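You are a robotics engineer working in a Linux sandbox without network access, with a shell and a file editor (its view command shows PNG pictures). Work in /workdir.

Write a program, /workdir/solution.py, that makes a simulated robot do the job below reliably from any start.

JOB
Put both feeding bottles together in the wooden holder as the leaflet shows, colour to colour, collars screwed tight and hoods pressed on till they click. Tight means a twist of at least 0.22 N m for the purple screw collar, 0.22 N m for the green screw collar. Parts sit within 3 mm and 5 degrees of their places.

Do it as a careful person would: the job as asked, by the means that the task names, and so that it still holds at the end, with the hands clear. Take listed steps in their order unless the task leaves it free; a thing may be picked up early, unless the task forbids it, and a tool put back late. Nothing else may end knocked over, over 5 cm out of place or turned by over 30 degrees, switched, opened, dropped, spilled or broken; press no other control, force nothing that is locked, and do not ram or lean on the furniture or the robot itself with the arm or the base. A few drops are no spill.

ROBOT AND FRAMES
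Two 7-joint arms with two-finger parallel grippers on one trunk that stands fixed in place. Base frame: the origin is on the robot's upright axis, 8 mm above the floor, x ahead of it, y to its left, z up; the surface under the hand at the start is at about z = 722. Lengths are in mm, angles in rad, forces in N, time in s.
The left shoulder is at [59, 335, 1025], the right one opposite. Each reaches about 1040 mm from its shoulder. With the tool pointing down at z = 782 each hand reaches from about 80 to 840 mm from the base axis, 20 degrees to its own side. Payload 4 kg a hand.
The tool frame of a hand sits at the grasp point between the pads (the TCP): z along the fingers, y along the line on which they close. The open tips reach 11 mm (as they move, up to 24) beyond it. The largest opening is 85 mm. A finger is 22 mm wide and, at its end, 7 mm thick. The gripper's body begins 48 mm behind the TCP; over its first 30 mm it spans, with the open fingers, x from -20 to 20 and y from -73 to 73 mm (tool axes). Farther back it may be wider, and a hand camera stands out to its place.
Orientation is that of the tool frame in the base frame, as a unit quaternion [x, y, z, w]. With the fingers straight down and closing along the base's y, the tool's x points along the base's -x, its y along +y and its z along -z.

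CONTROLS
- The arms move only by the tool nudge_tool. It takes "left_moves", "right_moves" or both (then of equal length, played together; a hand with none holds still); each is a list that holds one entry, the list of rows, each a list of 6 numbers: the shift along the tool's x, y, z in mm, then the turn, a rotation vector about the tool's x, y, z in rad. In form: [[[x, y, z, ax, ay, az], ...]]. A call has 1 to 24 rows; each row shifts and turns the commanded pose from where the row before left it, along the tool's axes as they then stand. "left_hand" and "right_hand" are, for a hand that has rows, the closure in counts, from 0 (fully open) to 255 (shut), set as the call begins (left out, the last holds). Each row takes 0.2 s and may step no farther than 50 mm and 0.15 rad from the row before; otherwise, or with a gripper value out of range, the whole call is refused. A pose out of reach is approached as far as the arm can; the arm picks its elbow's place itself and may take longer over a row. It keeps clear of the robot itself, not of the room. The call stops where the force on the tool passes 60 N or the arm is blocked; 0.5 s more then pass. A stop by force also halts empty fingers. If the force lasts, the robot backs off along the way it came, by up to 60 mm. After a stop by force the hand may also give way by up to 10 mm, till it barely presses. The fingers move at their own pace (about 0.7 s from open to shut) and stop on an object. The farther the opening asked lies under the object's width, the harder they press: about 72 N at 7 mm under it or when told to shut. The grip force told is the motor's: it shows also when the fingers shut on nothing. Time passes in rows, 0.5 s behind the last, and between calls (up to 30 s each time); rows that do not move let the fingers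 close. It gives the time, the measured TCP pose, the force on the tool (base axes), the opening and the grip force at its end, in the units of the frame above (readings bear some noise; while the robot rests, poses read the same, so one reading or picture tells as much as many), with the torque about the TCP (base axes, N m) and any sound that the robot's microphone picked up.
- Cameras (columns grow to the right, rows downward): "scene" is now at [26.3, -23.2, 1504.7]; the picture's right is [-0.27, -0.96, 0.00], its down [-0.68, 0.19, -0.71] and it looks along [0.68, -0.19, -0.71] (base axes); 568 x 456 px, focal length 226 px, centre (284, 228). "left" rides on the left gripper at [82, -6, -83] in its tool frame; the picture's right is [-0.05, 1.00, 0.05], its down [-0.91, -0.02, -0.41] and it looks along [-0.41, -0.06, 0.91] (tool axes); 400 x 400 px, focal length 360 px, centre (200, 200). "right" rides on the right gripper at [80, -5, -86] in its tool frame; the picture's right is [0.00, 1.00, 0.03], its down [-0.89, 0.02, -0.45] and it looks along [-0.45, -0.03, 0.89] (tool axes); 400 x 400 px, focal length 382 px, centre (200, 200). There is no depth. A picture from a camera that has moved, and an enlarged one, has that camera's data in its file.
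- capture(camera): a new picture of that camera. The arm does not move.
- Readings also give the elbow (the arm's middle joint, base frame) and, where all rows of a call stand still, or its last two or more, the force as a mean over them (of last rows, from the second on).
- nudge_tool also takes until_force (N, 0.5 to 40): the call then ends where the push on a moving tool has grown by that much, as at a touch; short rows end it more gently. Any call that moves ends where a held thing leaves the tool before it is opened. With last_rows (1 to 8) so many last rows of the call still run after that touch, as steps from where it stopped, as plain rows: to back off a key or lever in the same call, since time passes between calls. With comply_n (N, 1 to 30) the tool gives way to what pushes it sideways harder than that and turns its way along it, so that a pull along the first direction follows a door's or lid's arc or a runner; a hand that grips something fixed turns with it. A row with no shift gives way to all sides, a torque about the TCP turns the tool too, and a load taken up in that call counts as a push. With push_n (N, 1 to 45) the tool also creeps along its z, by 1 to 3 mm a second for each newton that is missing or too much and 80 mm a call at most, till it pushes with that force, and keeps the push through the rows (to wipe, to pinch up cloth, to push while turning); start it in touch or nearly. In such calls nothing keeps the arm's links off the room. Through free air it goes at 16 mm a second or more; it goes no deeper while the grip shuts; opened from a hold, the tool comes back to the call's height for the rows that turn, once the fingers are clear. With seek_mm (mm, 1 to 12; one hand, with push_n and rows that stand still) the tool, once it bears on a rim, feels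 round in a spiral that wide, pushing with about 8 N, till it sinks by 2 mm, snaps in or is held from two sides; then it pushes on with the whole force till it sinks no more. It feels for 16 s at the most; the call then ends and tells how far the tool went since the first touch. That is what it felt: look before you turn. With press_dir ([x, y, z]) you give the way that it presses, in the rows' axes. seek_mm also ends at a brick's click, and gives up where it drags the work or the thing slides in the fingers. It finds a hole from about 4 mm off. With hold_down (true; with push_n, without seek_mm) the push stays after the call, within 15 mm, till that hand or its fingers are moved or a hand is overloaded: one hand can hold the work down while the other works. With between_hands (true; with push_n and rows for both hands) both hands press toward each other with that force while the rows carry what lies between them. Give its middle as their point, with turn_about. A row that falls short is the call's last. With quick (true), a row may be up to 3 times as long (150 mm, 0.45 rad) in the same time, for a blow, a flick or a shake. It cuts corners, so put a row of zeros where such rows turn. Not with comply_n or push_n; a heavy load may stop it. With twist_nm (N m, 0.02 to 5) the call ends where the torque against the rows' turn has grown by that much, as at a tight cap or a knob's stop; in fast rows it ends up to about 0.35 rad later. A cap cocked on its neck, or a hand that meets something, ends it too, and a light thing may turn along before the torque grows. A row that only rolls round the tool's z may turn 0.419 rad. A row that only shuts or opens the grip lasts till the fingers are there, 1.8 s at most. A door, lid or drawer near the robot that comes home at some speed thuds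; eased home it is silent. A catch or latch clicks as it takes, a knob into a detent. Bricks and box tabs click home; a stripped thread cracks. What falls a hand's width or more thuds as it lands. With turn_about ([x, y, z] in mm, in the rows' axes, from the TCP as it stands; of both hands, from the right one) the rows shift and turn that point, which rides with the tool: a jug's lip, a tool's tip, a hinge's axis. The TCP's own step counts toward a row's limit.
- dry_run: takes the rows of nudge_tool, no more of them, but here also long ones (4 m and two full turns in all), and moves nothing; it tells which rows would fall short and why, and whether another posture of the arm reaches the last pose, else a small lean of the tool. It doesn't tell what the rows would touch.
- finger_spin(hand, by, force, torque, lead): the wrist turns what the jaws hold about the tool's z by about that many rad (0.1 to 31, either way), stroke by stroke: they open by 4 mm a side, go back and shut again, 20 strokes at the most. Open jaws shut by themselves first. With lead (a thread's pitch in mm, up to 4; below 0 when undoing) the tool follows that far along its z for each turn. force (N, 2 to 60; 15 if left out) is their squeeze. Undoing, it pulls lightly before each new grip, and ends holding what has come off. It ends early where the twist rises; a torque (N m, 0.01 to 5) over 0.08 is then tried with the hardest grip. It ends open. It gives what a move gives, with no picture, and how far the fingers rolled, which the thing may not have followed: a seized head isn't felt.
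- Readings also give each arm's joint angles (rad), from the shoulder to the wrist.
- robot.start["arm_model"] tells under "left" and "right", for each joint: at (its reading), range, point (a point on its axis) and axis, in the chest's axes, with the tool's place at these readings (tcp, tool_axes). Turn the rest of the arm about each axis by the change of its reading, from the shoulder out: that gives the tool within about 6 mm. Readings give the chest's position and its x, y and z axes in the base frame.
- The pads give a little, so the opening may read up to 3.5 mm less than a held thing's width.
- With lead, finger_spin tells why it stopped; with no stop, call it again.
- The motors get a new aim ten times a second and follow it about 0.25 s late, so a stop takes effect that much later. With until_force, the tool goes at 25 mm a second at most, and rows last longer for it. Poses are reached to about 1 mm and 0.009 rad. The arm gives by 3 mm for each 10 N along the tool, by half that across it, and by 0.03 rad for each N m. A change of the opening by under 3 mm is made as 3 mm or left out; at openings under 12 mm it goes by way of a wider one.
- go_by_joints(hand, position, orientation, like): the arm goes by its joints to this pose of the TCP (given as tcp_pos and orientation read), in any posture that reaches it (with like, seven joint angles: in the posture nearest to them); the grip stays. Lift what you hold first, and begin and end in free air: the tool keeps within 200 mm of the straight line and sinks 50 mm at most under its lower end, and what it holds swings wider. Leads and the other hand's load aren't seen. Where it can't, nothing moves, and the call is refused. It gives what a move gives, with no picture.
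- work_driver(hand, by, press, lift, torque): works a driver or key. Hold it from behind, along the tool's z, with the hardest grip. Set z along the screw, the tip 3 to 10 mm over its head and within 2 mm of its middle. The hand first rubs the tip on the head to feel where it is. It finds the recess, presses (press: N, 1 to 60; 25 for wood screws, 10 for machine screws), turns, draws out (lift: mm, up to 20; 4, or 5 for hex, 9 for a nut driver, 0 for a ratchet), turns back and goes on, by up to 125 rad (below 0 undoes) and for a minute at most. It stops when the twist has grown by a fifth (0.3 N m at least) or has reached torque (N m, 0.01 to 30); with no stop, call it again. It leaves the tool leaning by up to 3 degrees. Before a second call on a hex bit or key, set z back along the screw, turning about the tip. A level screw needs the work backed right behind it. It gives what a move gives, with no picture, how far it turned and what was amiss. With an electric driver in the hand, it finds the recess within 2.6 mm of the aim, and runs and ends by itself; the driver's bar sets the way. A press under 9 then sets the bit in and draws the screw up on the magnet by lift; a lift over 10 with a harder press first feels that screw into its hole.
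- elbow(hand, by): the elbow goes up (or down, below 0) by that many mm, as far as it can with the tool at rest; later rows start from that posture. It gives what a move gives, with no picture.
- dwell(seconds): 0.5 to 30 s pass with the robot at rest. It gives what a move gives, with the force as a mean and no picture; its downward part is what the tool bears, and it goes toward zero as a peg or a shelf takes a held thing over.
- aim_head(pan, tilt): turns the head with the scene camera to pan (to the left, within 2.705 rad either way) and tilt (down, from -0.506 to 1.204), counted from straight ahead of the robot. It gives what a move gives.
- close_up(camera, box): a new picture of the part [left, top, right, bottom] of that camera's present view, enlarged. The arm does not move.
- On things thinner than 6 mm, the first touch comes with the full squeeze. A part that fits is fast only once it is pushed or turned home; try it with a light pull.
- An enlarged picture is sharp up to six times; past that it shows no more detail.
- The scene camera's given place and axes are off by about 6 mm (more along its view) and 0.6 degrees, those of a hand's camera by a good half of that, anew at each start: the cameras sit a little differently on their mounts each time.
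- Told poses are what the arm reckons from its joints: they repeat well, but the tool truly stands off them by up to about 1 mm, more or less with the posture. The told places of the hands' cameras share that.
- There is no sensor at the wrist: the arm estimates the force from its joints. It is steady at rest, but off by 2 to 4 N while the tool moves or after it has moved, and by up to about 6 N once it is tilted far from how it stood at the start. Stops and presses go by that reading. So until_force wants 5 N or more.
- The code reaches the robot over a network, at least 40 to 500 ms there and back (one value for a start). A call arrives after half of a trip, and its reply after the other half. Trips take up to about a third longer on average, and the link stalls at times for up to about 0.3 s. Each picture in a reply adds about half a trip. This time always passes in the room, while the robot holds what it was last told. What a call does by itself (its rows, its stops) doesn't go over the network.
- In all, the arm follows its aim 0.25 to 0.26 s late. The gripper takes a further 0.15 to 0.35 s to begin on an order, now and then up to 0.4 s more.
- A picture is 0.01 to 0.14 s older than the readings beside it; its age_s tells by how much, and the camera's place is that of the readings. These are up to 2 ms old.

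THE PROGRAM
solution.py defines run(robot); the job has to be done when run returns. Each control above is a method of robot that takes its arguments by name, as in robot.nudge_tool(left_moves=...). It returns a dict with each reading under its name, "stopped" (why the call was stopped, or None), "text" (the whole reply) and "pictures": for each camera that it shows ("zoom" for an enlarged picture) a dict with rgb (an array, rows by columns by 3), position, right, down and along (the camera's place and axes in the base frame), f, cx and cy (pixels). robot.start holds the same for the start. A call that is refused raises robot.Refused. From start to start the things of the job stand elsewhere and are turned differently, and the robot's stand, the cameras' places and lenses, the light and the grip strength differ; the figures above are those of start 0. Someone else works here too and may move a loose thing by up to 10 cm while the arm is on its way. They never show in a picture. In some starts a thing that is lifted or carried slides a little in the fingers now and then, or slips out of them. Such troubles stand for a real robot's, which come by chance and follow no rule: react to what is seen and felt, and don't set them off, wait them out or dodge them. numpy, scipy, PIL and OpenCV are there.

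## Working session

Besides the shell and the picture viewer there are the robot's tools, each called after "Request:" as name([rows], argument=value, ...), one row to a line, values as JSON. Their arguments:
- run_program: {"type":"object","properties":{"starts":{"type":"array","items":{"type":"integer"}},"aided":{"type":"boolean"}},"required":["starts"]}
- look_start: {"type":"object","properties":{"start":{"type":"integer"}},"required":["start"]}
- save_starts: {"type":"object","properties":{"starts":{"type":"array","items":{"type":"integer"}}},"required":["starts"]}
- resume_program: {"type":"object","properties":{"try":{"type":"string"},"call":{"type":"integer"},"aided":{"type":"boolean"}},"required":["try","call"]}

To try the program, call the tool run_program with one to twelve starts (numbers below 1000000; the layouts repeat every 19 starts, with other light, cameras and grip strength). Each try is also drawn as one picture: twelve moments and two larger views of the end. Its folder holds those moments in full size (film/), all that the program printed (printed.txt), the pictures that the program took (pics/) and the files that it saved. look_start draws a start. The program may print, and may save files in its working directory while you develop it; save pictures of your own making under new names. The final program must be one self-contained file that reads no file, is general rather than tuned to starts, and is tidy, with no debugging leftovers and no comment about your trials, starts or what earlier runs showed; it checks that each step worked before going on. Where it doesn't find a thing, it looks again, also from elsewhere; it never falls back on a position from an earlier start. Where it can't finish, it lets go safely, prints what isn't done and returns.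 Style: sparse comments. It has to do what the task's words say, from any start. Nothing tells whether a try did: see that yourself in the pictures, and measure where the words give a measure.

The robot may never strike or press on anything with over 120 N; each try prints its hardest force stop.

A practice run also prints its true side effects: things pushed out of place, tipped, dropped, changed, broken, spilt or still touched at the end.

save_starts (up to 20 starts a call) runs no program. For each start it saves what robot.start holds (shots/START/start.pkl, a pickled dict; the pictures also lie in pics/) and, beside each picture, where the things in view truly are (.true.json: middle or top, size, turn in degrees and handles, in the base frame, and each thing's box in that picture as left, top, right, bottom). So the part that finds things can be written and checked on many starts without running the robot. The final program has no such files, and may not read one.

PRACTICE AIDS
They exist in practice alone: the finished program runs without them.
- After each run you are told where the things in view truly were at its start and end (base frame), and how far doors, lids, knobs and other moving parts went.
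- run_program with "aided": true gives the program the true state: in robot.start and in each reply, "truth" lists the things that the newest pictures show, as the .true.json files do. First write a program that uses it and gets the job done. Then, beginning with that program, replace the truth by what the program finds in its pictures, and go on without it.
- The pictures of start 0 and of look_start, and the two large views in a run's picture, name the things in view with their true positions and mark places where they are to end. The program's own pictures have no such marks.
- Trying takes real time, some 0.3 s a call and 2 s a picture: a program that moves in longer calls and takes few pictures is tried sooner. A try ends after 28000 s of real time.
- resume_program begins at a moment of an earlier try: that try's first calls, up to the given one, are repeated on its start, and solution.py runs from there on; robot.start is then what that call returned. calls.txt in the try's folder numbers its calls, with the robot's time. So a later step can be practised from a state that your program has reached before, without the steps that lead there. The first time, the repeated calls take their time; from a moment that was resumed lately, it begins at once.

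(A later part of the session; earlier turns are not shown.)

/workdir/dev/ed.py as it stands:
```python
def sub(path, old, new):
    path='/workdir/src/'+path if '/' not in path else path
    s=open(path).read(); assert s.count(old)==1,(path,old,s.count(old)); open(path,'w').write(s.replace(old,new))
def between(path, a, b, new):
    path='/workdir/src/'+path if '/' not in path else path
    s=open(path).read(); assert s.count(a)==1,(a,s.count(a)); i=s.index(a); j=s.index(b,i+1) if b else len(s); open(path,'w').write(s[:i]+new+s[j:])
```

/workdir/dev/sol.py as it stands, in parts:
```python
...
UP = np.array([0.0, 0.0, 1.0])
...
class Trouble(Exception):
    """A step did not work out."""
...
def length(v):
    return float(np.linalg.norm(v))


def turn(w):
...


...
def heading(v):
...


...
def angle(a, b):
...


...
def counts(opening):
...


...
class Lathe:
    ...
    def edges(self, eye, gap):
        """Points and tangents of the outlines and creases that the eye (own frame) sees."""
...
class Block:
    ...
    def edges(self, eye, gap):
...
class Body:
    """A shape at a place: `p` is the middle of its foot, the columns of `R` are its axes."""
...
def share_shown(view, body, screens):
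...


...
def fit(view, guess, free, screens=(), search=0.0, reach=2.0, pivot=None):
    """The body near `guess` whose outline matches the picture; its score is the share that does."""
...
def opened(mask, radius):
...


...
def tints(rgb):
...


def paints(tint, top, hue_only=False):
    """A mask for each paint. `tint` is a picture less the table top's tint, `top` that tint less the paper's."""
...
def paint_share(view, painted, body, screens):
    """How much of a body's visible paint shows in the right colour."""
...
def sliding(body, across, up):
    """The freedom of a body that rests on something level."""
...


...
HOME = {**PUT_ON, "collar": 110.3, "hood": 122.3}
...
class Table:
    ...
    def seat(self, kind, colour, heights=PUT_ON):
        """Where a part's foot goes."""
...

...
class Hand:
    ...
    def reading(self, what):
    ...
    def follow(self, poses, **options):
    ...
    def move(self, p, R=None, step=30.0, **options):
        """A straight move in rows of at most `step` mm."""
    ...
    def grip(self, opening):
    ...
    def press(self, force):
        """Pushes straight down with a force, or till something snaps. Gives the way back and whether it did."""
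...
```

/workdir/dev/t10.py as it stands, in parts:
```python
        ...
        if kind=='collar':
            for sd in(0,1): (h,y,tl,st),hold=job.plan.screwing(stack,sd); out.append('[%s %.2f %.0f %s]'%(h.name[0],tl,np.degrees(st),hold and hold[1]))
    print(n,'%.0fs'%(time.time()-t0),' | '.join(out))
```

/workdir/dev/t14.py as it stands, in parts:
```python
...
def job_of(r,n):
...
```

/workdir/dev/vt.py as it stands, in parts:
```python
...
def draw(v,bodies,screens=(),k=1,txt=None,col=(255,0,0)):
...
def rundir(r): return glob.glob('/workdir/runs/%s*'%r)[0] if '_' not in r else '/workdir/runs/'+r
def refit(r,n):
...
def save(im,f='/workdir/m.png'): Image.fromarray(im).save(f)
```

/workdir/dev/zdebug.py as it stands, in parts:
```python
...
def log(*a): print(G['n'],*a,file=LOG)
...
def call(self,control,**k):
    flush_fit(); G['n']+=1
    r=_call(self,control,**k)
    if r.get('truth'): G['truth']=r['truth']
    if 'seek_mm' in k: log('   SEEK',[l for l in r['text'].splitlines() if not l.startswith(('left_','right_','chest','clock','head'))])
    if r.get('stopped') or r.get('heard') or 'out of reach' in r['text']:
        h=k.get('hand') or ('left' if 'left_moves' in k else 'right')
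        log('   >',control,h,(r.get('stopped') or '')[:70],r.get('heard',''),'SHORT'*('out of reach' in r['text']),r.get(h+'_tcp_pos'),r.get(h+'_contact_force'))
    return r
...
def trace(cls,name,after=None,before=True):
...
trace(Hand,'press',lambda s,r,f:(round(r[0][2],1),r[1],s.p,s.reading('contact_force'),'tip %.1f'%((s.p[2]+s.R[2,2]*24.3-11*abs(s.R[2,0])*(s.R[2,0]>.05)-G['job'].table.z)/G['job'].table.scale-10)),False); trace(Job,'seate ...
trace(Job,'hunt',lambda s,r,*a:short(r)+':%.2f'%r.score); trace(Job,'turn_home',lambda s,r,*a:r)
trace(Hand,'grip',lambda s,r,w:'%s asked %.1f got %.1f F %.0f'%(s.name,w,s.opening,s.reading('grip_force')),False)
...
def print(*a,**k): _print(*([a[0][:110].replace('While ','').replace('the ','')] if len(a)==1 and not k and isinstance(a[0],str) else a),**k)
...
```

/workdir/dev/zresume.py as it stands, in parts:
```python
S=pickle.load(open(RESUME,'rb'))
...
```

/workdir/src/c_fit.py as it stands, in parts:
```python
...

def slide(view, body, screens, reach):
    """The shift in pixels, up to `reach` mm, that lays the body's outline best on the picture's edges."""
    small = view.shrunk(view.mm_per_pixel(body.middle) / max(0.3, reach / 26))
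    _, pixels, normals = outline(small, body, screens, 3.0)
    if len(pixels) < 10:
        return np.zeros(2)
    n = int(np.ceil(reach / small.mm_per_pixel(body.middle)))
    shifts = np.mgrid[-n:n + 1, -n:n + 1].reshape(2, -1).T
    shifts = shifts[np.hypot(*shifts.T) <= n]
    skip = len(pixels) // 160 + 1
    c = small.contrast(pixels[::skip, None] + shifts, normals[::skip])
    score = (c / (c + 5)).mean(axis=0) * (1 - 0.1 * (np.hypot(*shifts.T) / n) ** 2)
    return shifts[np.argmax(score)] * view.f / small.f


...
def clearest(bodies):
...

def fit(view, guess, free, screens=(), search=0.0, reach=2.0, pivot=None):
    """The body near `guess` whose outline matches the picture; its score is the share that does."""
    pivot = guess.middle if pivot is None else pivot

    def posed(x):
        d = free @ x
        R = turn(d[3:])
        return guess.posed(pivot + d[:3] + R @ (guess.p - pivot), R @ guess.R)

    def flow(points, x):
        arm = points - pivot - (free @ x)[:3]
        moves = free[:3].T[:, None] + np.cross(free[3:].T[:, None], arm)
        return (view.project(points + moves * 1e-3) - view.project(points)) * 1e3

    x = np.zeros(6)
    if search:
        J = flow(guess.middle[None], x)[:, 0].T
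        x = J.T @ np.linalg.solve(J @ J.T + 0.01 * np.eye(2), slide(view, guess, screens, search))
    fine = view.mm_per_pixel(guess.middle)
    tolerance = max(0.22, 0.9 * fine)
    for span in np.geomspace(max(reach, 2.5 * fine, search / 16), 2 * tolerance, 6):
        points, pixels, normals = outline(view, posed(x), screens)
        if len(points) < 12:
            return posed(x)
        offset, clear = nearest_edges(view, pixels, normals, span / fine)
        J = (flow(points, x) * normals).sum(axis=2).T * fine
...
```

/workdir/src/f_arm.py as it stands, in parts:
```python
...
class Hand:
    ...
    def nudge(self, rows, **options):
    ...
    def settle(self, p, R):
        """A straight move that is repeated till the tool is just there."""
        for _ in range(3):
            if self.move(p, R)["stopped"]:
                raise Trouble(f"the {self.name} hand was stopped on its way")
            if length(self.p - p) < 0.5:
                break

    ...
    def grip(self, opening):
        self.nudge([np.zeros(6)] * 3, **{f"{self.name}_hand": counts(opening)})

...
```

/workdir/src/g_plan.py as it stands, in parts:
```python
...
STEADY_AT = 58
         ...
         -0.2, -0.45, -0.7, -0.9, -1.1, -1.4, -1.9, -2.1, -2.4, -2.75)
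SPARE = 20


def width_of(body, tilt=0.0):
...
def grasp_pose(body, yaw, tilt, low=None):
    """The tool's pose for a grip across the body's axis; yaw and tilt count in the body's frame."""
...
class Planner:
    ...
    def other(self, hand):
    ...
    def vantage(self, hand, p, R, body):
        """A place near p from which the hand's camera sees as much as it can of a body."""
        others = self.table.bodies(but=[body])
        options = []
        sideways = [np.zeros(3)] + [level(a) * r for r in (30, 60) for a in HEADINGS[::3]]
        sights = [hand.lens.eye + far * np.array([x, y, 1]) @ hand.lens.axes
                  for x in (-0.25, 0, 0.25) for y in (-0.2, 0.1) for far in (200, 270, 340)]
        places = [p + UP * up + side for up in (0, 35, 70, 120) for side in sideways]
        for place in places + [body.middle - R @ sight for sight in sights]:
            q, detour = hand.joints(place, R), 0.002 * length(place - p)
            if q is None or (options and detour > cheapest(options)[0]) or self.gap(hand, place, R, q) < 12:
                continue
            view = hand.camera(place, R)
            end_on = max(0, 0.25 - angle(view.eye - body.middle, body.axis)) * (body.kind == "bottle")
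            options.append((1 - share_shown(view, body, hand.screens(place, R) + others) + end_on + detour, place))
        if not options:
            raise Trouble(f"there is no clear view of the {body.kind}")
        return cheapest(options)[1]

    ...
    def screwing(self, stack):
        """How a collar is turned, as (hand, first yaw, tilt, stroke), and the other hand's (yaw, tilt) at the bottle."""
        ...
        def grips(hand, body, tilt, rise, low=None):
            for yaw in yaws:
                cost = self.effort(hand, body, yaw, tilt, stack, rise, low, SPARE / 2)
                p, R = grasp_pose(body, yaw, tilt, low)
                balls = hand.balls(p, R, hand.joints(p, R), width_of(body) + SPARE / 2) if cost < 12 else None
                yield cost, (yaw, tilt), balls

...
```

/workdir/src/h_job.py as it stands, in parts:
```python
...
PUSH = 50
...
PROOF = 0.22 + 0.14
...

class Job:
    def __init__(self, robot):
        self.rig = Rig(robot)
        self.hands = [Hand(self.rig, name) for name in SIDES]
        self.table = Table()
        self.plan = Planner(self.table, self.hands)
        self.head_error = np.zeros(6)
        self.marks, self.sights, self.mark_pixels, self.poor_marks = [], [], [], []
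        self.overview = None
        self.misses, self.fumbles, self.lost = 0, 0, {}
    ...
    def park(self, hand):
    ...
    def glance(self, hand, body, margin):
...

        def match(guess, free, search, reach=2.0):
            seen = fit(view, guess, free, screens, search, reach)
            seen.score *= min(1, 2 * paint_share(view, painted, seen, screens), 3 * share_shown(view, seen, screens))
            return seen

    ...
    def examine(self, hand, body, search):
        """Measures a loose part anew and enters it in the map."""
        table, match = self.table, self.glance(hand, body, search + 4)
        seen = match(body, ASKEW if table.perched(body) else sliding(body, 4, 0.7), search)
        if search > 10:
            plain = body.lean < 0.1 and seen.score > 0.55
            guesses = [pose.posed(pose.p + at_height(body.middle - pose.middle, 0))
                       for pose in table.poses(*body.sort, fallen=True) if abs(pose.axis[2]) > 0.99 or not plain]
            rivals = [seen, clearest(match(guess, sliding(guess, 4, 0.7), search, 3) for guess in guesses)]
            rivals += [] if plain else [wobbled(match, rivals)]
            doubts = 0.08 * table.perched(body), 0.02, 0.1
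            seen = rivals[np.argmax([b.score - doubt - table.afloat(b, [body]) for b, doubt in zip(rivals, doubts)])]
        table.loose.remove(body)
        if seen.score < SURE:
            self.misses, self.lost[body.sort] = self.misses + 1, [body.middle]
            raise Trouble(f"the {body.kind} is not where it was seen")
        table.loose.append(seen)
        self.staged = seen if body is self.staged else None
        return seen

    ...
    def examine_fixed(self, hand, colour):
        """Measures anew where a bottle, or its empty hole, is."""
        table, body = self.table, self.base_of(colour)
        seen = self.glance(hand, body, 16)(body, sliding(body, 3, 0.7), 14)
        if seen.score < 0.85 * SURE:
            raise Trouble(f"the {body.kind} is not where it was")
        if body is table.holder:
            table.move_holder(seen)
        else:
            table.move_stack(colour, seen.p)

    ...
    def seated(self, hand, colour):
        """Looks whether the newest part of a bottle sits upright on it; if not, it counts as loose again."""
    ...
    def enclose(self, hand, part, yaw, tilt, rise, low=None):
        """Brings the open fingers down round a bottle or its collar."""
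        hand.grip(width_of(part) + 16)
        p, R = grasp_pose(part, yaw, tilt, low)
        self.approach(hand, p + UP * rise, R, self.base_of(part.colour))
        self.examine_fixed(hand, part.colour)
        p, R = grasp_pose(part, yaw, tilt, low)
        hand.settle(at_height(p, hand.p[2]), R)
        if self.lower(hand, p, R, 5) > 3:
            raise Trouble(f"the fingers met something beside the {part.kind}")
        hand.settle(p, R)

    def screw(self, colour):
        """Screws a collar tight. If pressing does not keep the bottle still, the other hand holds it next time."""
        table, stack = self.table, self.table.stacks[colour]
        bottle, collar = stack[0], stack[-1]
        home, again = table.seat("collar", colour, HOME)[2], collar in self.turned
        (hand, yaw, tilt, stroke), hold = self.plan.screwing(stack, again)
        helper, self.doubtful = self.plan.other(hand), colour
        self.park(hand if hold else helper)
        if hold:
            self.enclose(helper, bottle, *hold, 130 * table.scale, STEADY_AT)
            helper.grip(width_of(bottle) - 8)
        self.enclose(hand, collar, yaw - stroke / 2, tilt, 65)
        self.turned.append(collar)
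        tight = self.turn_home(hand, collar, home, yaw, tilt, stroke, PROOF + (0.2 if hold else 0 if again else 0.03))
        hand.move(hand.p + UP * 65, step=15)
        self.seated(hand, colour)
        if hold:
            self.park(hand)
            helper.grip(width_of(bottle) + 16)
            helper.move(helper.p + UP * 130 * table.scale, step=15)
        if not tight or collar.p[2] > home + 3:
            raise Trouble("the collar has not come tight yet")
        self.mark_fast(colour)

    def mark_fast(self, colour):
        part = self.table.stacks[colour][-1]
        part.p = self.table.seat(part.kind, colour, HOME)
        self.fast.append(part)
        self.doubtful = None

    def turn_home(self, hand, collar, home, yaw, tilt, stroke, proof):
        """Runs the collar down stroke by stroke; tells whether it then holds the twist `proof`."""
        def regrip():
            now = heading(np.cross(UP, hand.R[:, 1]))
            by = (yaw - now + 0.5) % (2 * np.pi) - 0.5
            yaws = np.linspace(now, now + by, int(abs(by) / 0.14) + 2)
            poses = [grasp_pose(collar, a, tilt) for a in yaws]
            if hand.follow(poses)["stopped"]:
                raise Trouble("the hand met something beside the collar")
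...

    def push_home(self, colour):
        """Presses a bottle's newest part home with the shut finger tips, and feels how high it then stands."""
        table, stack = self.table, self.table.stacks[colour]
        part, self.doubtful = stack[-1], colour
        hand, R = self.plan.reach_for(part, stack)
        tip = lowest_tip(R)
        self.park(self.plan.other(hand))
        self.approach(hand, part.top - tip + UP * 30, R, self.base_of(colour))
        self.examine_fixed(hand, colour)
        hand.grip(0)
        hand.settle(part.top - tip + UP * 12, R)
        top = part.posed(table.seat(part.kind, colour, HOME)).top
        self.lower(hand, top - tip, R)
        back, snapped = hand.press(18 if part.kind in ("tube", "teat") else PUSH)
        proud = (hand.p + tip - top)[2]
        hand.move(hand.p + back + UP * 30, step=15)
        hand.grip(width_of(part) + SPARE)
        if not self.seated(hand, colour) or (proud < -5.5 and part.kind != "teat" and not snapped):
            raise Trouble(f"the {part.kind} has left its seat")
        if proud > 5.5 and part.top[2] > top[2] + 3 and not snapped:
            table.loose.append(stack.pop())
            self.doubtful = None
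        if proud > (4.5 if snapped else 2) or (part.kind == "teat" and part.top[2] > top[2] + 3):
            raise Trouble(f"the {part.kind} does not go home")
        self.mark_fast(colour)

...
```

```bash
cd /workdir/dev; cat > e1.py <<'E'
from ed import *
between('h_job.py','    def screw(self','    def mark_fast','''    def screw(self, colour):
        """Screws a collar tight. The other hand holds the bottle; where it cannot, the bottle is pressed down."""
        table, stack = self.table, self.table.stacks[colour]
        bottle, collar = stack[0], stack[-1]
        home, again = table.seat("collar", colour, HOME)[2], collar in self.turned
        (hand, yaw, tilt, stroke), hold = self.plan.screwing(stack)
        helper, self.doubtful = self.plan.other(hand), colour
        self.park(hand if hold else helper)
        if hold:
            self.enclose(helper, bottle, *hold, 130 * table.scale, STEADY_AT)
            helper.grip(width_of(bottle) - 14)
            if not helper.grips:
                raise Trouble("the fingers missed the bottle")
        self.enclose(hand, collar, yaw - stroke / 2, tilt, 65)
        self.turned.append(collar)
        tight = Strokes(hand, collar, home, yaw, tilt, pressing=not hold).run_down(stroke, again)
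        hand.move(hand.p + UP * 65, step=15)
        self.seated(hand, colour)
        if hold:
            self.park(hand)
            helper.grip(width_of(bottle) + SNUG)
            helper.move(helper.p + UP * 130 * table.scale, step=15)
        if not tight or collar.p[2] > home + (3 if again else 1.2):
            raise Trouble("the collar has not come tight yet")
        self.mark_fast(colour)

''')
between('h_job.py','    def turn_home(','    def push_home','')
sub('h_job.py','class Job:\n','''class Strokes:
    """Turns a collar on, gripping it anew at `yaw` for each stroke."""

    def __init__(self, hand, collar, home, yaw, tilt, pressing):
        self.hand, self.collar, self.home, self.yaw, self.tilt, self.pressing = hand, collar, home, yaw, tilt, pressing
        self.lead = 0.5 * collar.scale

    def regrip(self, under):
        """Goes back and shuts the fingers to `under` mm less than the collar's width; gives their force."""
        hand, now = self.hand, heading(np.cross(UP, self.hand.R[:, 1]))
        by = (self.yaw - now + 0.5) % (2 * np.pi) - 0.5
        poses = [grasp_pose(self.collar, a, self.tilt) for a in np.linspace(now, now + by, int(abs(by) / 0.14) + 2)]
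        if hand.follow(poses)["stopped"]:
            raise Trouble("the hand met something beside the collar")
        if length(hand.p - poses[-1][0]) > 0.7:
            hand.move(*poses[-1])
        hand.grip(0 if self.pressing else width_of(self.collar) - under)
        if not hand.grips or abs(hand.opening - width_of(self.collar)) > 6:
            raise Trouble("the fingers missed the collar")
        return float(hand.reading("grip_force"))

    def twist(self, by, step, torque):
        """Turns and lets go; tells whether the torque was reached."""
        hand, collar = self.hand, self.collar
        back = hand.press(min(PUSH, hand.reading("grip_force") / 2))[0] if self.pressing else None
        p, R = hand.p, hand.R
        turns = [(turn(-UP * a), 2 + self.lead * a) for a in np.linspace(0, by, int(by / step) + 2)]
        stopped = hand.follow([(collar.p + T @ (p - collar.p) - UP * down, T @ R) for T, down in turns],
                              twist_nm=torque)["stopped"]
        if not stopped:
            collar.p[2] = max(self.home, collar.p[2] - self.lead * by)
        if not stopped and self.pressing:
            hand.move(hand.p + back)
        hand.grip(width_of(collar) + SNUG)
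        return "torque" in str(stopped)

    def run_down(self, stroke, again):
        """Turns the collar to its stop with a grip that can slip, then tries it slowly with the full grip."""
        def proved():
            force = self.regrip(20)
            return self.twist(min(stroke, 0.3), 0.02, PROOF if again else np.clip(0.009 * force, PROOF, 0.6))

        to_go, under = (self.collar.p[2] - self.home) / self.lead, 7
        for turned in np.arange(stroke, to_go + stroke + 8, stroke):
            under = np.clip(under * 35 / self.regrip(under), 3, 20)
            if (self.twist(stroke, 0.12, 0.5) or turned > to_go + 1) and proved() and proved():
                return True
        return False


class Job:
''')
sub('h_job.py','hand.grip(width_of(part) + 16)','hand.grip(width_of(part) + SNUG)')
sub('g_plan.py','SPARE = 20\n','# How much wider than a part the fingers are opened.\nSPARE, SNUG = 20, 11\n')
sub('g_plan.py','low, SPARE / 2)','low, SNUG)'); sub('g_plan.py','+ SPARE / 2)','+ SNUG)')
sub('/workdir/dev/zdebug.py',"trace(Job,'turn_home',lambda s,r,*a:r)","trace(Strokes,'run_down',lambda s,r,*a:r)")
sub('/workdir/dev/zdebug.py',"    if r.get('stopped') or","""    if 'twist_nm' in k:
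        h='left' if 'left_moves' in k else 'right'; log('   TWIST %.2f'%k['twist_nm'],len(k[h+'_moves'][0]),str(r['stopped'])[11:18],r.get('heard',''),'F',r[h+'_grip_force'],r[h+'_grip_width'],r[h+'_tcp_pos'],r[h+'_contact_force'],r[h+'_ft_torque'][2])
    elif r.get('stopped') or""")
sub('/workdir/dev/t10.py',"for sd in(0,1): (h,y,tl,st),hold=job.plan.screwing(stack,sd)","for sd in(0,): (h,y,tl,st),hold=job.plan.screwing(stack)")
sub('/workdir/dev/sc',"        if 'the torque grew' in l: out+=' T@%d'%N[1]","        if 'TWIST' in l: out+=' %s%.2f%s'%('' if w[2]=='0.50' else 'p',N[-1],'@'+w[5] if 'row' in l else '')")
sub('/workdir/dev/sc',"turn_home","run_down")
E
python3 e1.py; ./build.sh; cat zresume.py; cd ..; W=140 dev/lg 035_start59 0 9999 "TROUBLE|left the tool|thud"; W=140 dev/lg 035_start42 0 9999 "TROUBLE|fit hood|pick.*hood"| head -12;  W=140 dev/lg 035_start43 225 300 "TROUBLE|fit teat|pick|grip| > "; W=140 dev/lg 035_start63 0 357 "TROUBLE|left the tool|thud"
```

```text
S=pickle.load(open(RESUME,'rb'))
def init(self,robot):
    import types
    G['job']=self; G['n']=int(RESUME[-8:-4]); st=dict(pickle.load(open('/workdir/shots/0/start.pkl','rb')))
    _init(self,types.SimpleNamespace(start=st)); self.rig.robot=robot; self.rig.call('dwell',seconds=.5)
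    B=lambda x:x and Body(*x); t=self.table
    for h,e,l in zip(self.hands,S['err'],S['lens']): h.camera_error=e; h.lens=View(h.lens.rgb,*l)
    self.head_error=S['head']; t.z=S['z']; t.scale=S['scale']; t.rim=S['rim']; t.holder=B(S['holder']); t.stand=B(S['stand'])
    t.loose=[B(b) for b in S['loose']]; t.stacks={c:[B(b) for b in s] for c,s in S['stacks'].items()}
    f=np.unpackbits(S['clutter'])[:CELLS[...,0].size].reshape(CELLS.shape[:3])>0; t.clutter=ndimage.distance_transform_edt(~f)*CELL-CELL/2
    self.marks=[0,0]; self.fast=[t.stacks[c][i] for c,i in S['fast']]
    for h,x in zip(self.hands,S['tint']): h.table_tint=x
Job.__init__=init
Job.begin=lambda s:None
97 > go_by_joints right stopped (right hand): the held thing left the tool; the commanded pose thud [655.3, -252.3, 916.2] [0.5, -3.8, 1.0]
97 TROUBLE in put_on the right hand was stopped on its way: stopped (right hand): the held thing left the tool; the commanded pose is now th
146 > go_by_joints left stopped (left hand): the held thing left the tool; the commanded pose [683.2, 71.0, 816.9] [-1.8, -3.8, 0.8]
146 TROUBLE in set_down the left hand was stopped on its way: stopped (left hand): the held thing left the tool; the commanded pose is now t
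471 t=838 pick left hood/purple[516.3 -192.6 738.2]^0.00 5.50 0.30
477 fit hood 0.08 p [486.75 -146.83 750.16] moved [-29.56 45.77 12. ] lean 1.275 ERR (([21.95, -17.88, -6.23]), 0)
477 TROUBLE in pick the hood is not where it was seen
488 t=870 pick left hood/purple[472. -124.6 738.1]^0.00 5.76 0.30
491 fit hood 0.89 p [466.39 -120.57 731.45] moved [-5.57 4.06 -6.68] lean 0.161 ERR (([-2.78, 2.33, -6.74]), 0)
491 TROUBLE in pick the hood is not where it was seen
504 fit hood 0.96 p [469.01 -127.12 726.84] moved [-2.57 -2.6 -11.3 ] lean 0.101 ERR (([-0.54, -0.18, -11.14]), 0)
504 t=900 pick left hood/purple[469. -127.1 726.8]^0.10 5.76 0.30
508 fit hood 0.79 p [454.61 -115.15 736.39] moved [-14.4 11.97 9.55] lean 0.569 ERR (([-5.49, 3.32, -5.58]), 0)
512 fit hood 0.69 p [471.2 -125.17 737.29] moved [-0.16 -0.05 0.53] lean 0.002 ERR (([-0.81, 0.87, -0.56]), 0)
519 fit hood 0.67 p [705.13 -7.18 968.12] moved [0.15 0.18 -0.36] lean 0.033 ERR (([-1.41, 0.49, -2.75]), 0)
528 fit hood 0.76 p [732.08 -7.04 863.81] moved [-0.82 0.52 -2.46] lean 0.002 ERR (([-0.92, 0.9 , -4.04]), 0)
226 fit teat 0.76 p [580.05 -119.23 863.61] moved [-0.58 -0.13 -0.17] lean 0.039 ERR (([-1.21, 0.18, -0.89]), 2)
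226 t=359 pick right teat/[607.9 -297.4 738.4]^0.00 4.45 0
230 fit teat 0.73 p [608.18 -297.37 737.64] moved [0.26 0.01 -0.78] lean 0.001 ERR (([0.18, -0.39, -0.84]), 0)
235 fit teat 0.74 p [608.53 -296.83 736.93] moved [0.34 0.54 -0.71] lean 0.001 ERR (([0.53, 0.14, -1.55]), 0)
237 > nudge_tool right stopped in row 3 (right hand): the held thing left the tool; the comma [608.6, -297.0, 766.5] [0.7, 0.5, 1.5]
237 grip -> right asked 18.8 got 23.1 F 4
238 > nudge_tool right stopped in row 5 (right hand): the held thing left the tool; the comma [608.6, -297.0, 821.3] [0.4, -0.4, 0.7]
238 TROUBLE in pick the teat did not come up with the hand
248 t=388 pick right teat/[590.3 -294.5 755.2]^1.88 2.94 -1.90
251 fit teat 0.67 p [589.09 -293.47 752.56] moved [-1.25 1.03 -2.68] lean 1.857 ERR (([-1.21, 0.28, -1.52]), 106)
256 fit teat 0.63 p [589.31 -293.48 752.98] moved [0.22 -0.01 0.41] lean 1.859 ERR (([-0.98, 0.26, -1.13]), 106)
260 grip -> right asked 18.8 got 20.1 F 11
265 fit teat 0.60 p [514.25 74.76 795.87] moved [-0.63 0.35 1.59] lean 1.870 ERR (([-0.33, 0.26, -0.47]), 107)
271 t=429 pick right teat/[515. 75. 755.2]^1.88 3.14 -0.90
276 fit teat 0.78 p [515.62 75.55 753.06] moved [0.59 0.54 -2.18] lean 1.861 ERR (([-1.05, 1.06, -1.1 ]), 106)
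279 fit teat 0.65 p [515.84 74.62 753.87] moved [0.61 -0.64 -0.87] lean 1.870 ERR (([-0.82, 0.2 , -0.48]), 106)
282 > nudge_tool right stopped in row 3 (right hand): the held thing left the tool; the comma [494.1, 52.9, 761.5] [-1.1, 0.9, 1.4]
282 grip -> right asked 18.8 got 21.9 F 21
283 > nudge_tool right stopped in row 3 (right hand): the held thing left the tool; the comma [494.3, 53.0, 789.9] [-1.5, 0.2, 0.2]
283 TROUBLE in pick the teat did not come up with the hand
294 t=464 pick right teat/[516.3 75.2 755.2]^1.88 3.14 -0.90
298 fit teat 0.84 p [515.72 74.61 752.11] moved [-0.56 -0.58 -3.14] lean 1.848 ERR (([-0.09, 0.14, -1.77]), 106)
153 > nudge_tool left stopped in row 5 (left hand): the held thing left the tool; the comman [626.2, 447.5, 896.3] [-0.1, -0.6, 1.0]
153 TROUBLE in pick the tube did not come up with the hand
259 TROUBLE in pick the teat is not where it was seen
320 > go_by_joints right stopped (right hand): the held thing left the tool; the commanded pose thud [551.0, 179.6, 933.8] [3.3, -3.6, 2.2]
320 TROUBLE in put_on the right hand was stopped on its way: stopped (right hand): the held thing left the tool; the commanded pose is now t
```

```bash
cd /workdir; for r in 38 39 59 41 42 43 63 45; do echo $r $(awk '/ pick /{k=substr($5,1,4)} / put_on | set_down /{k=""} /grip ->/&&(k=="teat"||k=="hood")&&$10>0{print k,$6"/"$8":"$10}' runs/035_start$r/log.txt | tr '\n' ' '); done; W=150 dev/lg 035_start43 298 312; cd dev; cat > t21.py <<'E'
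from t14 import *
ims=[]
for n in (491,504,508):
    v,g,b,sc=refit('035_start42',n); j,S=job_of('035_start42',n); t=j.table
    P=paints(tints(v.rgb)-S['tint'][0],t.tint,True); g=Body('hood',[472,-125.5,t.z],t.scale,colour='purple')
    for s in (22,0):
        u=fit(v,g,sliding(g,4,.7),sc,s); print(n,u.score,u.p,paint_share(v,P,u,sc),share_shown(v,u,sc))
    print('view angle',angle(v.eye-g.middle,UP), length(v.eye-g.middle)); ims.append(draw(v,[u],sc))
ims+=[np.array(Image.open('/workdir/runs/035_start43/'+f).convert('RGB')) for f in('f0235_teat.png','f0265_teat.png','f0279_teat.png')]
save(np.vstack([np.hstack(ims[:3]),np.hstack(ims[3:])]))
E
python3 t21.py
```

```text
38 teat 19.5/22.0:14 teat 19.5/21.7:14 hood 41.7/41.9:6 hood 41.7/41.9:10
39 teat 19.3/20.7:4 teat 19.3/20.5:5 hood 41.2/42.8:7 hood 41.2/43.2:7 hood 41.2/43.2:7
59 teat 18.7/20.3:10 teat 18.7/20.3:10 hood 40.2/41.6:10 hood 40.2/41.6:11
41 teat 22.5/24.0:7 teat 22.5/23.6:8 hood 46.9/48.4:10 hood 46.9/49.2:11
42 teat 19.7/20.8:7 teat 19.7/20.8:7 hood 42.0/44.5:20 hood 42.0/44.8:20
43 teat 18.8/20.1:12 teat 18.8/23.1:4 teat 18.8/20.1:11 teat 18.8/21.9:21 teat 18.8/20.1:11 hood 40.4/40.8:6 hood 40.4/39.6:10
63 teat 21.3/21.5:2 teat 21.3/20.3:3 hood 44.8/46.7:7 hood 44.8/46.4:14
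45 teat 21.8/23.6:10 teat 21.8/24.0:10 hood 45.6/46.4:8 hood 45.6/47.2:10
298 fit teat 0.84 p [515.72 74.61 752.11] moved [-0.56 -0.58 -3.14] lean 1.848 ERR (([-0.09, 0.14, -1.77]), 106)
302 lower -> short 0.1 off [-0.9 -1.39] F [0.3 2.3 1.7]
303 fit teat 0.71 p [515.95 74.56 752.1 ] moved [0.23 -0.05 -0.01] lean 1.849 ERR (([0.12, 0.12, -1.8 ]), 106)
305 grip -> right asked 18.8 got 20.1 F 11
306 t=491 put_on right green
310 fit insert 0.71 p [572.29 -211.73 855.05] moved [-0.04 0.41 0.62] lean 0.001 ERR (([0.3 , 1.27, 0.4 ]), 0)
311 fit teat 0.69 p [572.46 -212.03 905.5 ] moved [0.69 0.27 0.61] lean 0.002 ERR (([-0.51, 2.01, 0.01]), 1)
491 0.239168111825384 [ 467.63 -122.55  738.01] 0.8390851671799947 1.0
491 0.6446380516118353 [ 471.4  -124.89  736.26] 0.9258761200579138 1.0
view angle 0.26836578292079427 180.3743758746249
504 0.3347923442069033 [ 472.56 -124.81  737.58] 0.9047707480290692 1.0
504 0.3347923442069033 [ 472.56 -124.81  737.58] 0.9047707480290692 1.0
view angle 0.03975504069004328 319.0275635541408
508 0.5906994567428899 [ 471.37 -125.13  736.77] 0.9675242886810866 1.0
508 0.5985361633536088 [ 471.39 -125.19  736.81] 0.9730563455774771 1.0
view angle 0.3378384522053553 168.4212310860176
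```

View /workdir/m.png

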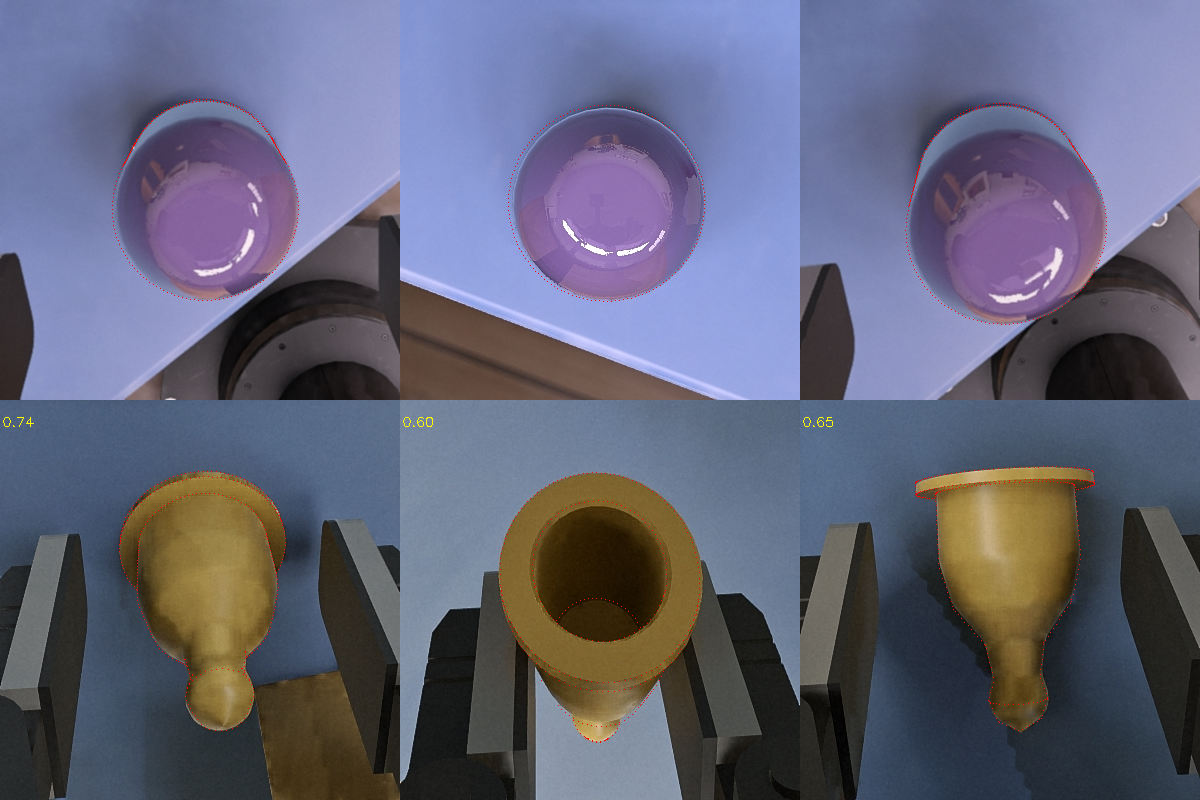

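```bash
cd /workdir/dev; cat > e1.py <<'E'
from ed import *
sub('c_fit.py','''def slide(view, body, screens, reach):
    """The shift in pixels, up to `reach` mm, that lays the body's outline best on the picture's edges."""''','''def slide(view, body, screens, reach, rank):
    """The shift in pixels, up to `reach` mm, that lays an outline best (rank 0) or next best on the picture's edges."""''')
sub('c_fit.py','''    return shifts[np.argmax(score)] * view.f / small.f''','''    for _ in range(rank):
        score[np.hypot(*(shifts - shifts[np.argmax(score)]).T) < 3.5] = 0
    return shifts[np.argmax(score)] * view.f / small.f''')
sub('c_fit.py','reach=2.0, pivot=None):','reach=2.0, pivot=None, rank=0):')
sub('c_fit.py','slide(view, guess, screens, search))','slide(view, guess, screens, search, rank))')
sub('h_job.py','''        def match(guess, free, search, reach=2.0):
            seen = fit(view, guess, free, screens, search, reach)
''','''        def match(guess, free, search, reach=2.0, tries=1):
            seen = clearest(fit(view, guess, free, screens, search, reach, rank=rank) for rank in range(tries))
''')
sub('h_job.py','sliding(body, 4, 0.7), search)\n        if search > 10','sliding(body, 4, 0.7), search, tries=4)\n        if search > 10')
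sub('h_job.py','(body, sliding(body, 3, 0.7), 14)','(body, sliding(body, 3, 0.7), 14, tries=4)')
sub('f_arm.py','''        self.nudge([np.zeros(6)] * 3, **{f"{self.name}_hand": counts(opening)})''','''        for _ in range(3):
            if not self.nudge([np.zeros(6)] * 3, **{f"{self.name}_hand": counts(opening)})["stopped"]:
                break''')
sub('g_plan.py','(body.kind == "bottle")\n','(body.kind in ("bottle", "hood"))\n')
sub('/workdir/dev/zresume.py',"t.z=S['z'];","t.tint=S['top']; t.z=S['z'];")
E
python3 e1.py; ./build.sh; cat > t27.py <<'E'
from t14 import *
import re
# does the best of several slide peaks ever move a good fit away?
from multiprocessing import Pool
def f(r):
    out=[]; k=0
    for l in open(rundir(r)+'/log.txt'):
        m=re.match(r'(\d+) +fit (\w+) (\S+) \(first \S+ of (\d+)',l)
        if m and int(m[1])>32 and int(m[4])<=3:
            v,g,b,sc=refit(r,int(m[1]))
            if len(sc)<2 or g.lean>.05: continue
            F=[fit(v,g,sliding(g,3,.7),sc,14,rank=i) for i in range(4)]; c=clearest(F); k+=1
            if length(c.p-F[0].p)>.6: out.append((m[1],g.kind,'%.2f>%.2f'%(F[0].score,c.score),c.p-F[0].p,l[l.index('ERR')+11:-1]))
    return r,k,out
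for r,k,out in Pool(4).map(f,['035_start%d'%n for n in(38,39,59,41,42,43,63,45)]):
    print(r,k)
    for o in out: print('  ',*o)
E
python3 t27.py | cut -c1-120; ./build.sh d
```

```text
035_start38 41
035_start39 59
   973 hood 0.54>0.57 [-0.38  0.16 -0.49] [-2.41, -1.58, -3.5 ]), 0)
035_start59 44
   302 teat 0.54>0.56 [ 1.07 -0.13  0.06] [-2.87,  0.23, -1.66]), 6)
   509 hood 0.57>0.65 [ 0.1   0.08 -0.77] [-0.79, -0.4 , -2.46]), 0)
035_start41 41
   434 hood 0.69>0.69 [-0.39 -0.23 -1.24] [-1.19,  0.57, -0.51]), 0)
035_start42 41
   512 hood 0.69>0.74 [-0.02  0.01 -0.93] [-0.81,  0.87, -0.56]), 0)
   549 hood 0.68>0.75 [-0.33  0.09 -1.18] [-0.46, -0.42, -0.71]), 0)
   568 hood 0.60>0.65 [-0.19 -0.16 -1.12] [-0.03, -0.15, -1.5 ]), 0)
035_start43 54
   216 teat 0.65>0.68 [-0.62 -0.17 -0.48] [-0.37, -0.07, -0.87]), 2)
   1111 hood 0.73>0.75 [-0.42  0.06 -1.38] [-0.57,  1.33, -0.41]), 0)
035_start63 51
   858 hood 0.61>0.66 [0.18 0.06 0.82] [-1.15, -0.71, -6.04]), 0)
   919 hood 0.54>0.63 [ 0.83  0.43 -0.87] [-2.62, -1.48, -4.54]), 0)
035_start45 40
   269 teat 0.72>0.77 [-0.65 -0.22 -0.48] [ 1.26, -0.24, -0.55]), 0)
```

Request:
run_program(starts=[39,59,43,63], aided=true)

```text
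start 39: the program ran to its end; ended at 1190 s after 597 calls; force stops 0; side effects: none; picture: runs/036_start39/film.png
truly, at the start (base frame, mm): bottle holder middle [652.0, -223.0, 741.0], turned 103.0 degrees; purple feeding bottle middle [846.0, -485.0, 782.0], turned -159.0 degrees; vent insert middle [539.0, 9.0, 734.0], turned -45.0 degrees; vent tube middle [783.0, 205.0, 777.0], turned -17.0 degrees; latex teat middle [747.0, -266.0, 746.0], turned -39.0 degrees; green feeding bottle middle [636.0, 215.0, 782.0], turned 92.0 degrees; vent insert middle [542.0, -391.0, 734.0], turned 79.0 degrees; vent tube middle [758.0, 165.0, 777.0], turned 129.0 degrees; latex teat middle [498.0, 281.0, 746.0], turned 151.0 degrees; purple screw collar middle [475.0, 73.0, 733.0], turned -77.0 degrees; purple bottle hood middle [656.0, 0.0, 750.0], turned -172.0 degrees; green screw collar middle [462.0, -345.0, 733.0], turned -68.0 degrees; green bottle hood middle [605.0, 347.0, 750.0], turned 25.0 degrees; tube stand middle [771.0, 185.0, 741.0], turned -122.0 degrees
truly, at the end (base frame, mm): bottle holder middle [652.0, -225.0, 741.0], turned 103.0 degrees; purple feeding bottle middle [642.0, -178.0, 792.0], turned -175.0 degrees; vent insert middle [642.0, -179.0, 851.0], turned -61.0 degrees; vent tube middle [643.0, -178.0, 823.0], turned -62.0 degrees; green feeding bottle middle [663.0, -272.0, 792.0], turned 31.0 degrees; vent tube middle [663.0, -272.0, 823.0], turned 101.0 degrees; latex teat middle [642.0, -179.0, 873.0], turned 106.0 degrees; purple screw collar middle [642.0, -178.0, 847.0], turned -45.0 degrees; purple bottle hood middle [642.0, -178.0, 875.0], turned 176.0 degrees; green screw collar middle [663.0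, -272.0, 847.0], turned -2.0 degrees; green bottle hood middle [663.0, -272.0, 875.0], turned -37.0 degrees
placing teat of green bottle: teat is not where it was seen
Both bottles are put together.
real 1752 cpu 69

start 59: the program ran to its end; ended at 914 s after 464 calls; force stops 0; side effects: none; picture: runs/036_start59/film.png
truly, at the start (base frame, mm): bottle holder middle [701.0, -307.0, 751.0], turned 97.0 degrees; purple feeding bottle middle [500.0, 247.0, 791.0], turned -92.0 degrees; vent insert middle [783.0, 171.0, 743.0], turned 25.0 degrees; vent tube middle [708.0, 346.0, 786.0], turned 176.0 degrees; latex teat middle [537.0, -115.0, 755.0], turned 6.0 degrees; green feeding bottle middle [583.0, -537.0, 791.0], turned 170.0 degrees; vent insert middle [510.0, -38.0, 743.0], turned -46.0 degrees; vent tube middle [707.0, 300.0, 786.0], turned -128.0 degrees; latex teat middle [631.0, -78.0, 755.0], turned -176.0 degrees; purple screw collar middle [628.0, 14.0, 743.0], turned 172.0 degrees; purple bottle hood middle [566.0, 258.0, 759.0], turned 109.0 degrees; green screw collar middle [466.0, -257.0, 743.0], turned -172.0 degrees; green bottle hood middle [676.0, 204.0, 759.0], turned -51.0 degrees; tube stand middle [707.0, 323.0, 751.0], turned -92.0 degrees
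truly, at the end (base frame, mm): bottle holder middle [701.0, -307.0, 751.0], turned 96.0 degrees; purple feeding bottle middle [696.0, -260.0, 800.0], turned -167.0 degrees; vent insert middle [697.0, -261.0, 859.0], turned -80.0 degrees; vent tube middle [708.0, 346.0, 786.0], turned 176.0 degrees; latex teat middle [537.0, -115.0, 755.0], turned 6.0 degrees; green feeding bottle middle [706.0, -353.0, 800.0], turned -176.0 degrees; vent insert middle [706.0, -354.0, 859.0], turned -76.0 degrees; vent tube middle [503.0, 2.0, 740.0], turned -57.0 degrees; latex teat middle [631.0, -78.0, 755.0], turned -176.0 degrees; purple screw collar middle [628.0, 14.0, 743.0], turned 172.0 degrees; purple bottle hood middle [566.0, 258.0, 759.0], turned 109.0 degrees; green screw collar middle [466.0, -257.0, 743.0], turned -172.0 degrees; green bottle hood middle [676.0, 204.0, 759.0], turned -51.0 degrees
placing insert of purple bottle: right hand was stopped on its way: stopped (right hand): th
placing tube of green bottle: insert is not where it was
placing tube of green bottle: right hand was stopped on its way: stopped (right hand): h
placing tube of green bottle: fingers met something beside tube
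placing tube of green bottle: insert is not where it was
placing tube of green bottle: insert is not where it was
placing tube of green bottle: insert is not where it was
placing tube of green bottle: insert is not where it was
placing tube of green bottle: right hand was stopped on its way: stopped (right hand): h
placing tube of green bottle: insert is not where it was
placing tube of green bottle: insert is not where it was
Not done: placing tube of green bottle, fastening tube of green bottle, placing tube of th
real 856 cpu 112

start 43: the program ran to its end; ended at 956 s after 564 calls; force stops 0; side effects: none; picture: runs/036_start43/film.png
truly, at the start (base frame, mm): bottle holder middle [577.0, -165.0, 755.0], turned -96.0 degrees; purple feeding bottle middle [826.0, 186.0, 795.0], turned 74.0 degrees; vent insert middle [541.0, 45.0, 747.0], turned -25.0 degrees; vent tube middle [713.0, 236.0, 791.0], turned 14.0 degrees; latex teat middle [511.0, 92.0, 760.0], turned -84.0 degrees; green feeding bottle middle [436.0, -475.0, 795.0], turned -138.0 degrees; vent insert middle [451.0, -297.0, 747.0], turned 121.0 degrees; vent tube middle [725.0, 191.0, 791.0], turned 168.0 degrees; latex teat middle [608.0, -297.0, 760.0], turned 142.0 degrees; purple screw collar middle [578.0, 255.0, 747.0], turned -128.0 degrees; purple bottle hood middle [724.0, 75.0, 763.0], turned 81.0 degrees; green screw collar middle [448.0, -129.0, 747.0], turned 115.0 degrees; green bottle hood middle [533.0, -429.0, 763.0], turned -18.0 degrees; leaflet middle [829.0, -216.0, 867.0], turned -79.0 degrees
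truly, at the end (base frame, mm): bottle holder middle [577.0, -165.0, 755.0], turned -96.0 degrees; purple feeding bottle middle [581.0, -118.0, 805.0], turned 37.0 degrees; green feeding bottle middle [572.0, -212.0, 805.0], turned -97.0 degrees; purple bottle hood middle [581.0, -118.0, 887.0], turned 53.0 degrees; green screw collar middle [572.0, -212.0, 860.0], turned 96.0 degrees; green bottle hood middle [572.0, -212.0, 887.0], turned 8.0 degrees
Both bottles are put together.
real 1557 cpu 55

start 63: the program ran to its end; ended at 1057 s after 630 calls; force stops 0; side effects: none; picture: runs/036_start63/film.png
truly, at the start (base frame, mm): bottle holder middle [605.0, -58.0, 740.0], turned -171.0 degrees; purple feeding bottle middle [504.0, 461.0, 784.0], turned -8.0 degrees; vent insert middle [463.0, 113.0, 732.0], turned 160.0 degrees; vent tube middle [629.0, 451.0, 779.0], turned -43.0 degrees; latex teat middle [616.0, 135.0, 745.0], turned 94.0 degrees; green feeding bottle middle [569.0, -302.0, 784.0], turned 152.0 degrees; vent insert middle [653.0, -181.0, 732.0], turned -28.0 degrees; vent tube middle [628.0, 399.0, 779.0], turned 32.0 degrees; latex teat middle [718.0, -238.0, 745.0], turned 155.0 degrees; purple screw collar middle [491.0, 260.0, 731.0], turned -28.0 degrees; purple bottle hood middle [619.0, 268.0, 749.0], turned -35.0 degrees; green screw collar middle [636.0, -315.0, 731.0], turned -73.0 degrees; green bottle hood middle [686.0, 264.0, 749.0], turned 60.0 degrees; tube stand middle [628.0, 425.0, 740.0], turned -91.0 degrees
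truly, at the end (base frame, mm): bottle holder middle [605.0, -58.0, 740.0], turned -171.0 degrees; purple feeding bottle middle [656.0, -50.0, 795.0], turned -61.0 degrees; vent tube middle [656.0, -50.0, 829.0], turned -98.0 degrees; latex teat middle [656.0, -50.0, 884.0], turned 70.0 degrees; green feeding bottle middle [554.0, -65.0, 795.0], turned -176.0 degrees; vent tube middle [555.0, -65.0, 829.0], turned 46.0 degrees; purple screw collar middle [656.0, -50.0, 855.0], turned 55.0 degrees; purple bottle hood middle [656.0, -50.0, 886.0], turned -69.0 degrees; green screw collar middle [554.0, -65.0, 855.0], turned 72.0 degrees; green bottle hood middle [554.0, -65.0, 886.0], turned 16.0 degrees; tube stand middle [628.0, 425.0, 740.0], turned -92.0 degrees
placing tube of green bottle: tube did not come up with hand
placing tube of green bottle: tube did not come up with hand
placing tube of green bottle: left hand was stopped on its way: stopped (left hand): hel
placing teat of purple bottle: fingers missed teat
Both bottles are put together.
real 1538 cpu 84
```

```bash
cd /workdir; for r in 036_start39 036_start43 036_start63; do dev/sc $r | grep -v push; done; W=150 dev/lg 036_start59 140 300 "TROUBLE| > |fit|pick|put_on|set_down|stopover|seated" | head -36;
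```

```text
z 724.8 s 0.951 
318 green ((right0.9201.57)(0.001.40)) [col 115.3 true 115.3] [col 114.9 true 115.3] -0.06 -0.03 -0.05 0.04 -0.09 0.04 0.12 p-0.10@16 p-0.10@12 True [col 108.7 true 109.0]
418 purple ((right0.2601.57)(5.631.40)) [col 115.7 true 115.3] [col 115.1 true 115.3] -0.09 -0.07 0.03 -0.03 0.00 -0.06 0.00 p0.30 0.03@5 p-0.19@5 p-0.15@4 True [col 108.6 true 109.0]
z 737.8 s 0.937 
284 purple ((right0.2601.57)(5.631.40)) [col 116.1 true 117.4] [col 116.5 true 117.4] -0.01 -0.05 0.05 0.15 0.24 0.00 0.15 0.24 -0.08@5 p0.03@7 p0.00@5 True [col 109.7 true 111.0]
396 green ((right0.7901.57)(6.151.40)) [col 116.3 true 117.4] [col 116.4 true 117.4] 0.13 0.04 0.04 0.08 0.07 0.00 -0.01 0.01@14 p0.29 -0.07@7 p0.05@9 p0.15@5 True [col 109.4 true 111.0]
z 721.9 s 1.027 
375 purple ((right2.4901.57)(4.971.40)) [col 115.5 true 116.0] [col 115.2 true 116.0] -0.01 0.14 -0.11 0.17 -0.02 -0.02 -0.14@13 p0.10@5 p0.27@4 True [col 109.9 true 110.1]
474 green ((right0.2601.57)(5.631.40)) [col 115.7 true 116.0] [col 114.9 true 116.0] 0.13 0.11 0.03 0.12 0.06 0.05 -0.03@12 p0.02@5 p0.09@5 True [col 109.0 true 110.1]
150 fit bottle 0.60 p [695.61 -260.35 742.94] moved [-0.1 0. 0.24] lean 0.006 ERR (([-0.05, -0.32, -0.27]), 0)
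150 seated -> True
150 stopover -> (5.87 right 1.90 6.48 6.28 insert/[494.6 -5.4 743.8]^0.95)
150 t=282 pick right insert/[651.9 -173.2 752.3]^2.20 6.48 1.90
154 fit insert 0.73 p [648.56 -171.23 752.73] moved [-3.34 1.98 0.45] lean 2.208 ERR (([-0.26, 0.29, 0.2 ]), 127)
157 fit insert 0.84 p [649.21 -169.65 751.7 ] moved [0.49 1.27 -0.63] lean 2.202 ERR (([0.4 , 1.84, -0.8 ]), 127)
161 fit insert 0.84 p [649.15 -169.52 751.66] moved [-0.06 0.13 -0.04] lean 2.203 ERR (([0.33, 1.97, -0.84]), 127)
166 t=314 set_down right insert/[494.6 -5.4 743.8]^0.95 R
170 fit insert 0.33 p [498.13 -4.79 781.48] moved [2.88 0.68 -2.48] lean 0.739 ERR (([2.55, -0.35, -2.63]), 54)
174 t=330 pick left insert/[494.7 -5.2 743.8]^0.95 6.28 0.60
179 fit insert 0.89 p [480.47 -6.94 733.84] moved [-14.22 -1.73 -10. ] lean 0.009 ERR (([-0.47, -0.98, 0.15]), 0)
179 t=345 pick right insert/[480.6 -6.9 733.9]^0.00 0.52 0
183 fit insert 0.71 p [480.68 -6.16 732.84] moved [0.04 0.75 -1.1 ] lean 0.000 ERR (([-0.32, -0.16, -0.85]), 0)
186 fit insert 0.83 p [480.45 -6.45 732.58] moved [-0.33 -0.35 -0.49] lean 0.001 ERR (([-0.55, -0.46, -1.11]), 0)
190 t=371 put_on right purple
193 fit bottle 0.61 p [695.76 -260.16 742.77] moved [0.15 0.19 0.06] lean 0.002 ERR (([-0.15, -0.16, -0.45]), 0)
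194 fit insert 0.77 p [671.56 -255.29 878.77] moved [-0.65 0.57 -0.61] lean 0.004 ERR (([-1.46, -0.32, -1.92]), 0)
201 fit insert 0.73 p [696.34 -260.55 848.42] moved [0.58 -0.39 -0.4 ] lean 0.005 ERR (([-0.7 , 0.45, -1.27]), 0)
201 seated -> True
201 t=384 pick right tube/[709.7 307. 739. ]^0.00 0.79 1.40
206 fit tube 0.56 p [707.53 301.19 738.61] moved [-2.13 -5.8 -0.37] lean 0.002 ERR (([0.58, 1.11, -0.85]), 0)
209 fit tube 0.79 p [707.25 301.23 737.91] moved [-0.3 0.05 -0.7 ] lean 0.001 ERR (([0.25, 1.16, -1.55]), 0)
212 t=407 put_on right green
216 fit insert 0.00 p [705.45 -353.74 848.83] moved [0. 0. 0.] lean 0.000 ERR (([-0.55, 0.26, -0.86]), 0)
216 TROUBLE in put_on the insert is not where it was
219 > go_by_joints right stopped (right hand): the held thing left the tool; the commanded pose thud [521.9, -543.8, 982.7] [-1.2, 0.5, 0.7]
219 TROUBLE in recover the right hand was stopped on its way: stopped (right hand): the held thing left the tool; the commanded pose is now the measur
231 fit insert 0.70 p [705.46 -353.82 847.98] moved [0.01 -0.08 -0.85] lean 0.002 ERR (([-0.55, 0.17, -1.71]), 0)
231 seated -> True
231 t=436 pick right tube/[523.9 -549.2 737.3]^1.53 6.28 1.40
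235 fit tube 0.83 p [517.03 -534.49 732.92] moved [-6.91 14.7 -4.38] lean 1.551 ERR (([-4.25, 2.7 , -6.15]), 88)
239 TROUBLE in pick the fingers met something beside the tube
250 t=463 pick right tube/[523.5 -549.3 737.3]^1.53 0.00 1.40
253 fit tube 0.80 p [517.96 -535.12 733.76] moved [-5.58 14.21 -3.54] lean 1.548 ERR (([-3.33, 2.05, -5.18]), 88)
258 fit tube 0.74 p [517.18 -534.45 734.81] moved [-0.78 0.67 1.05] lean 1.547 ERR (([-4.14, 2.69, -4.06]), 88)
263 t=490 put_on right green
```

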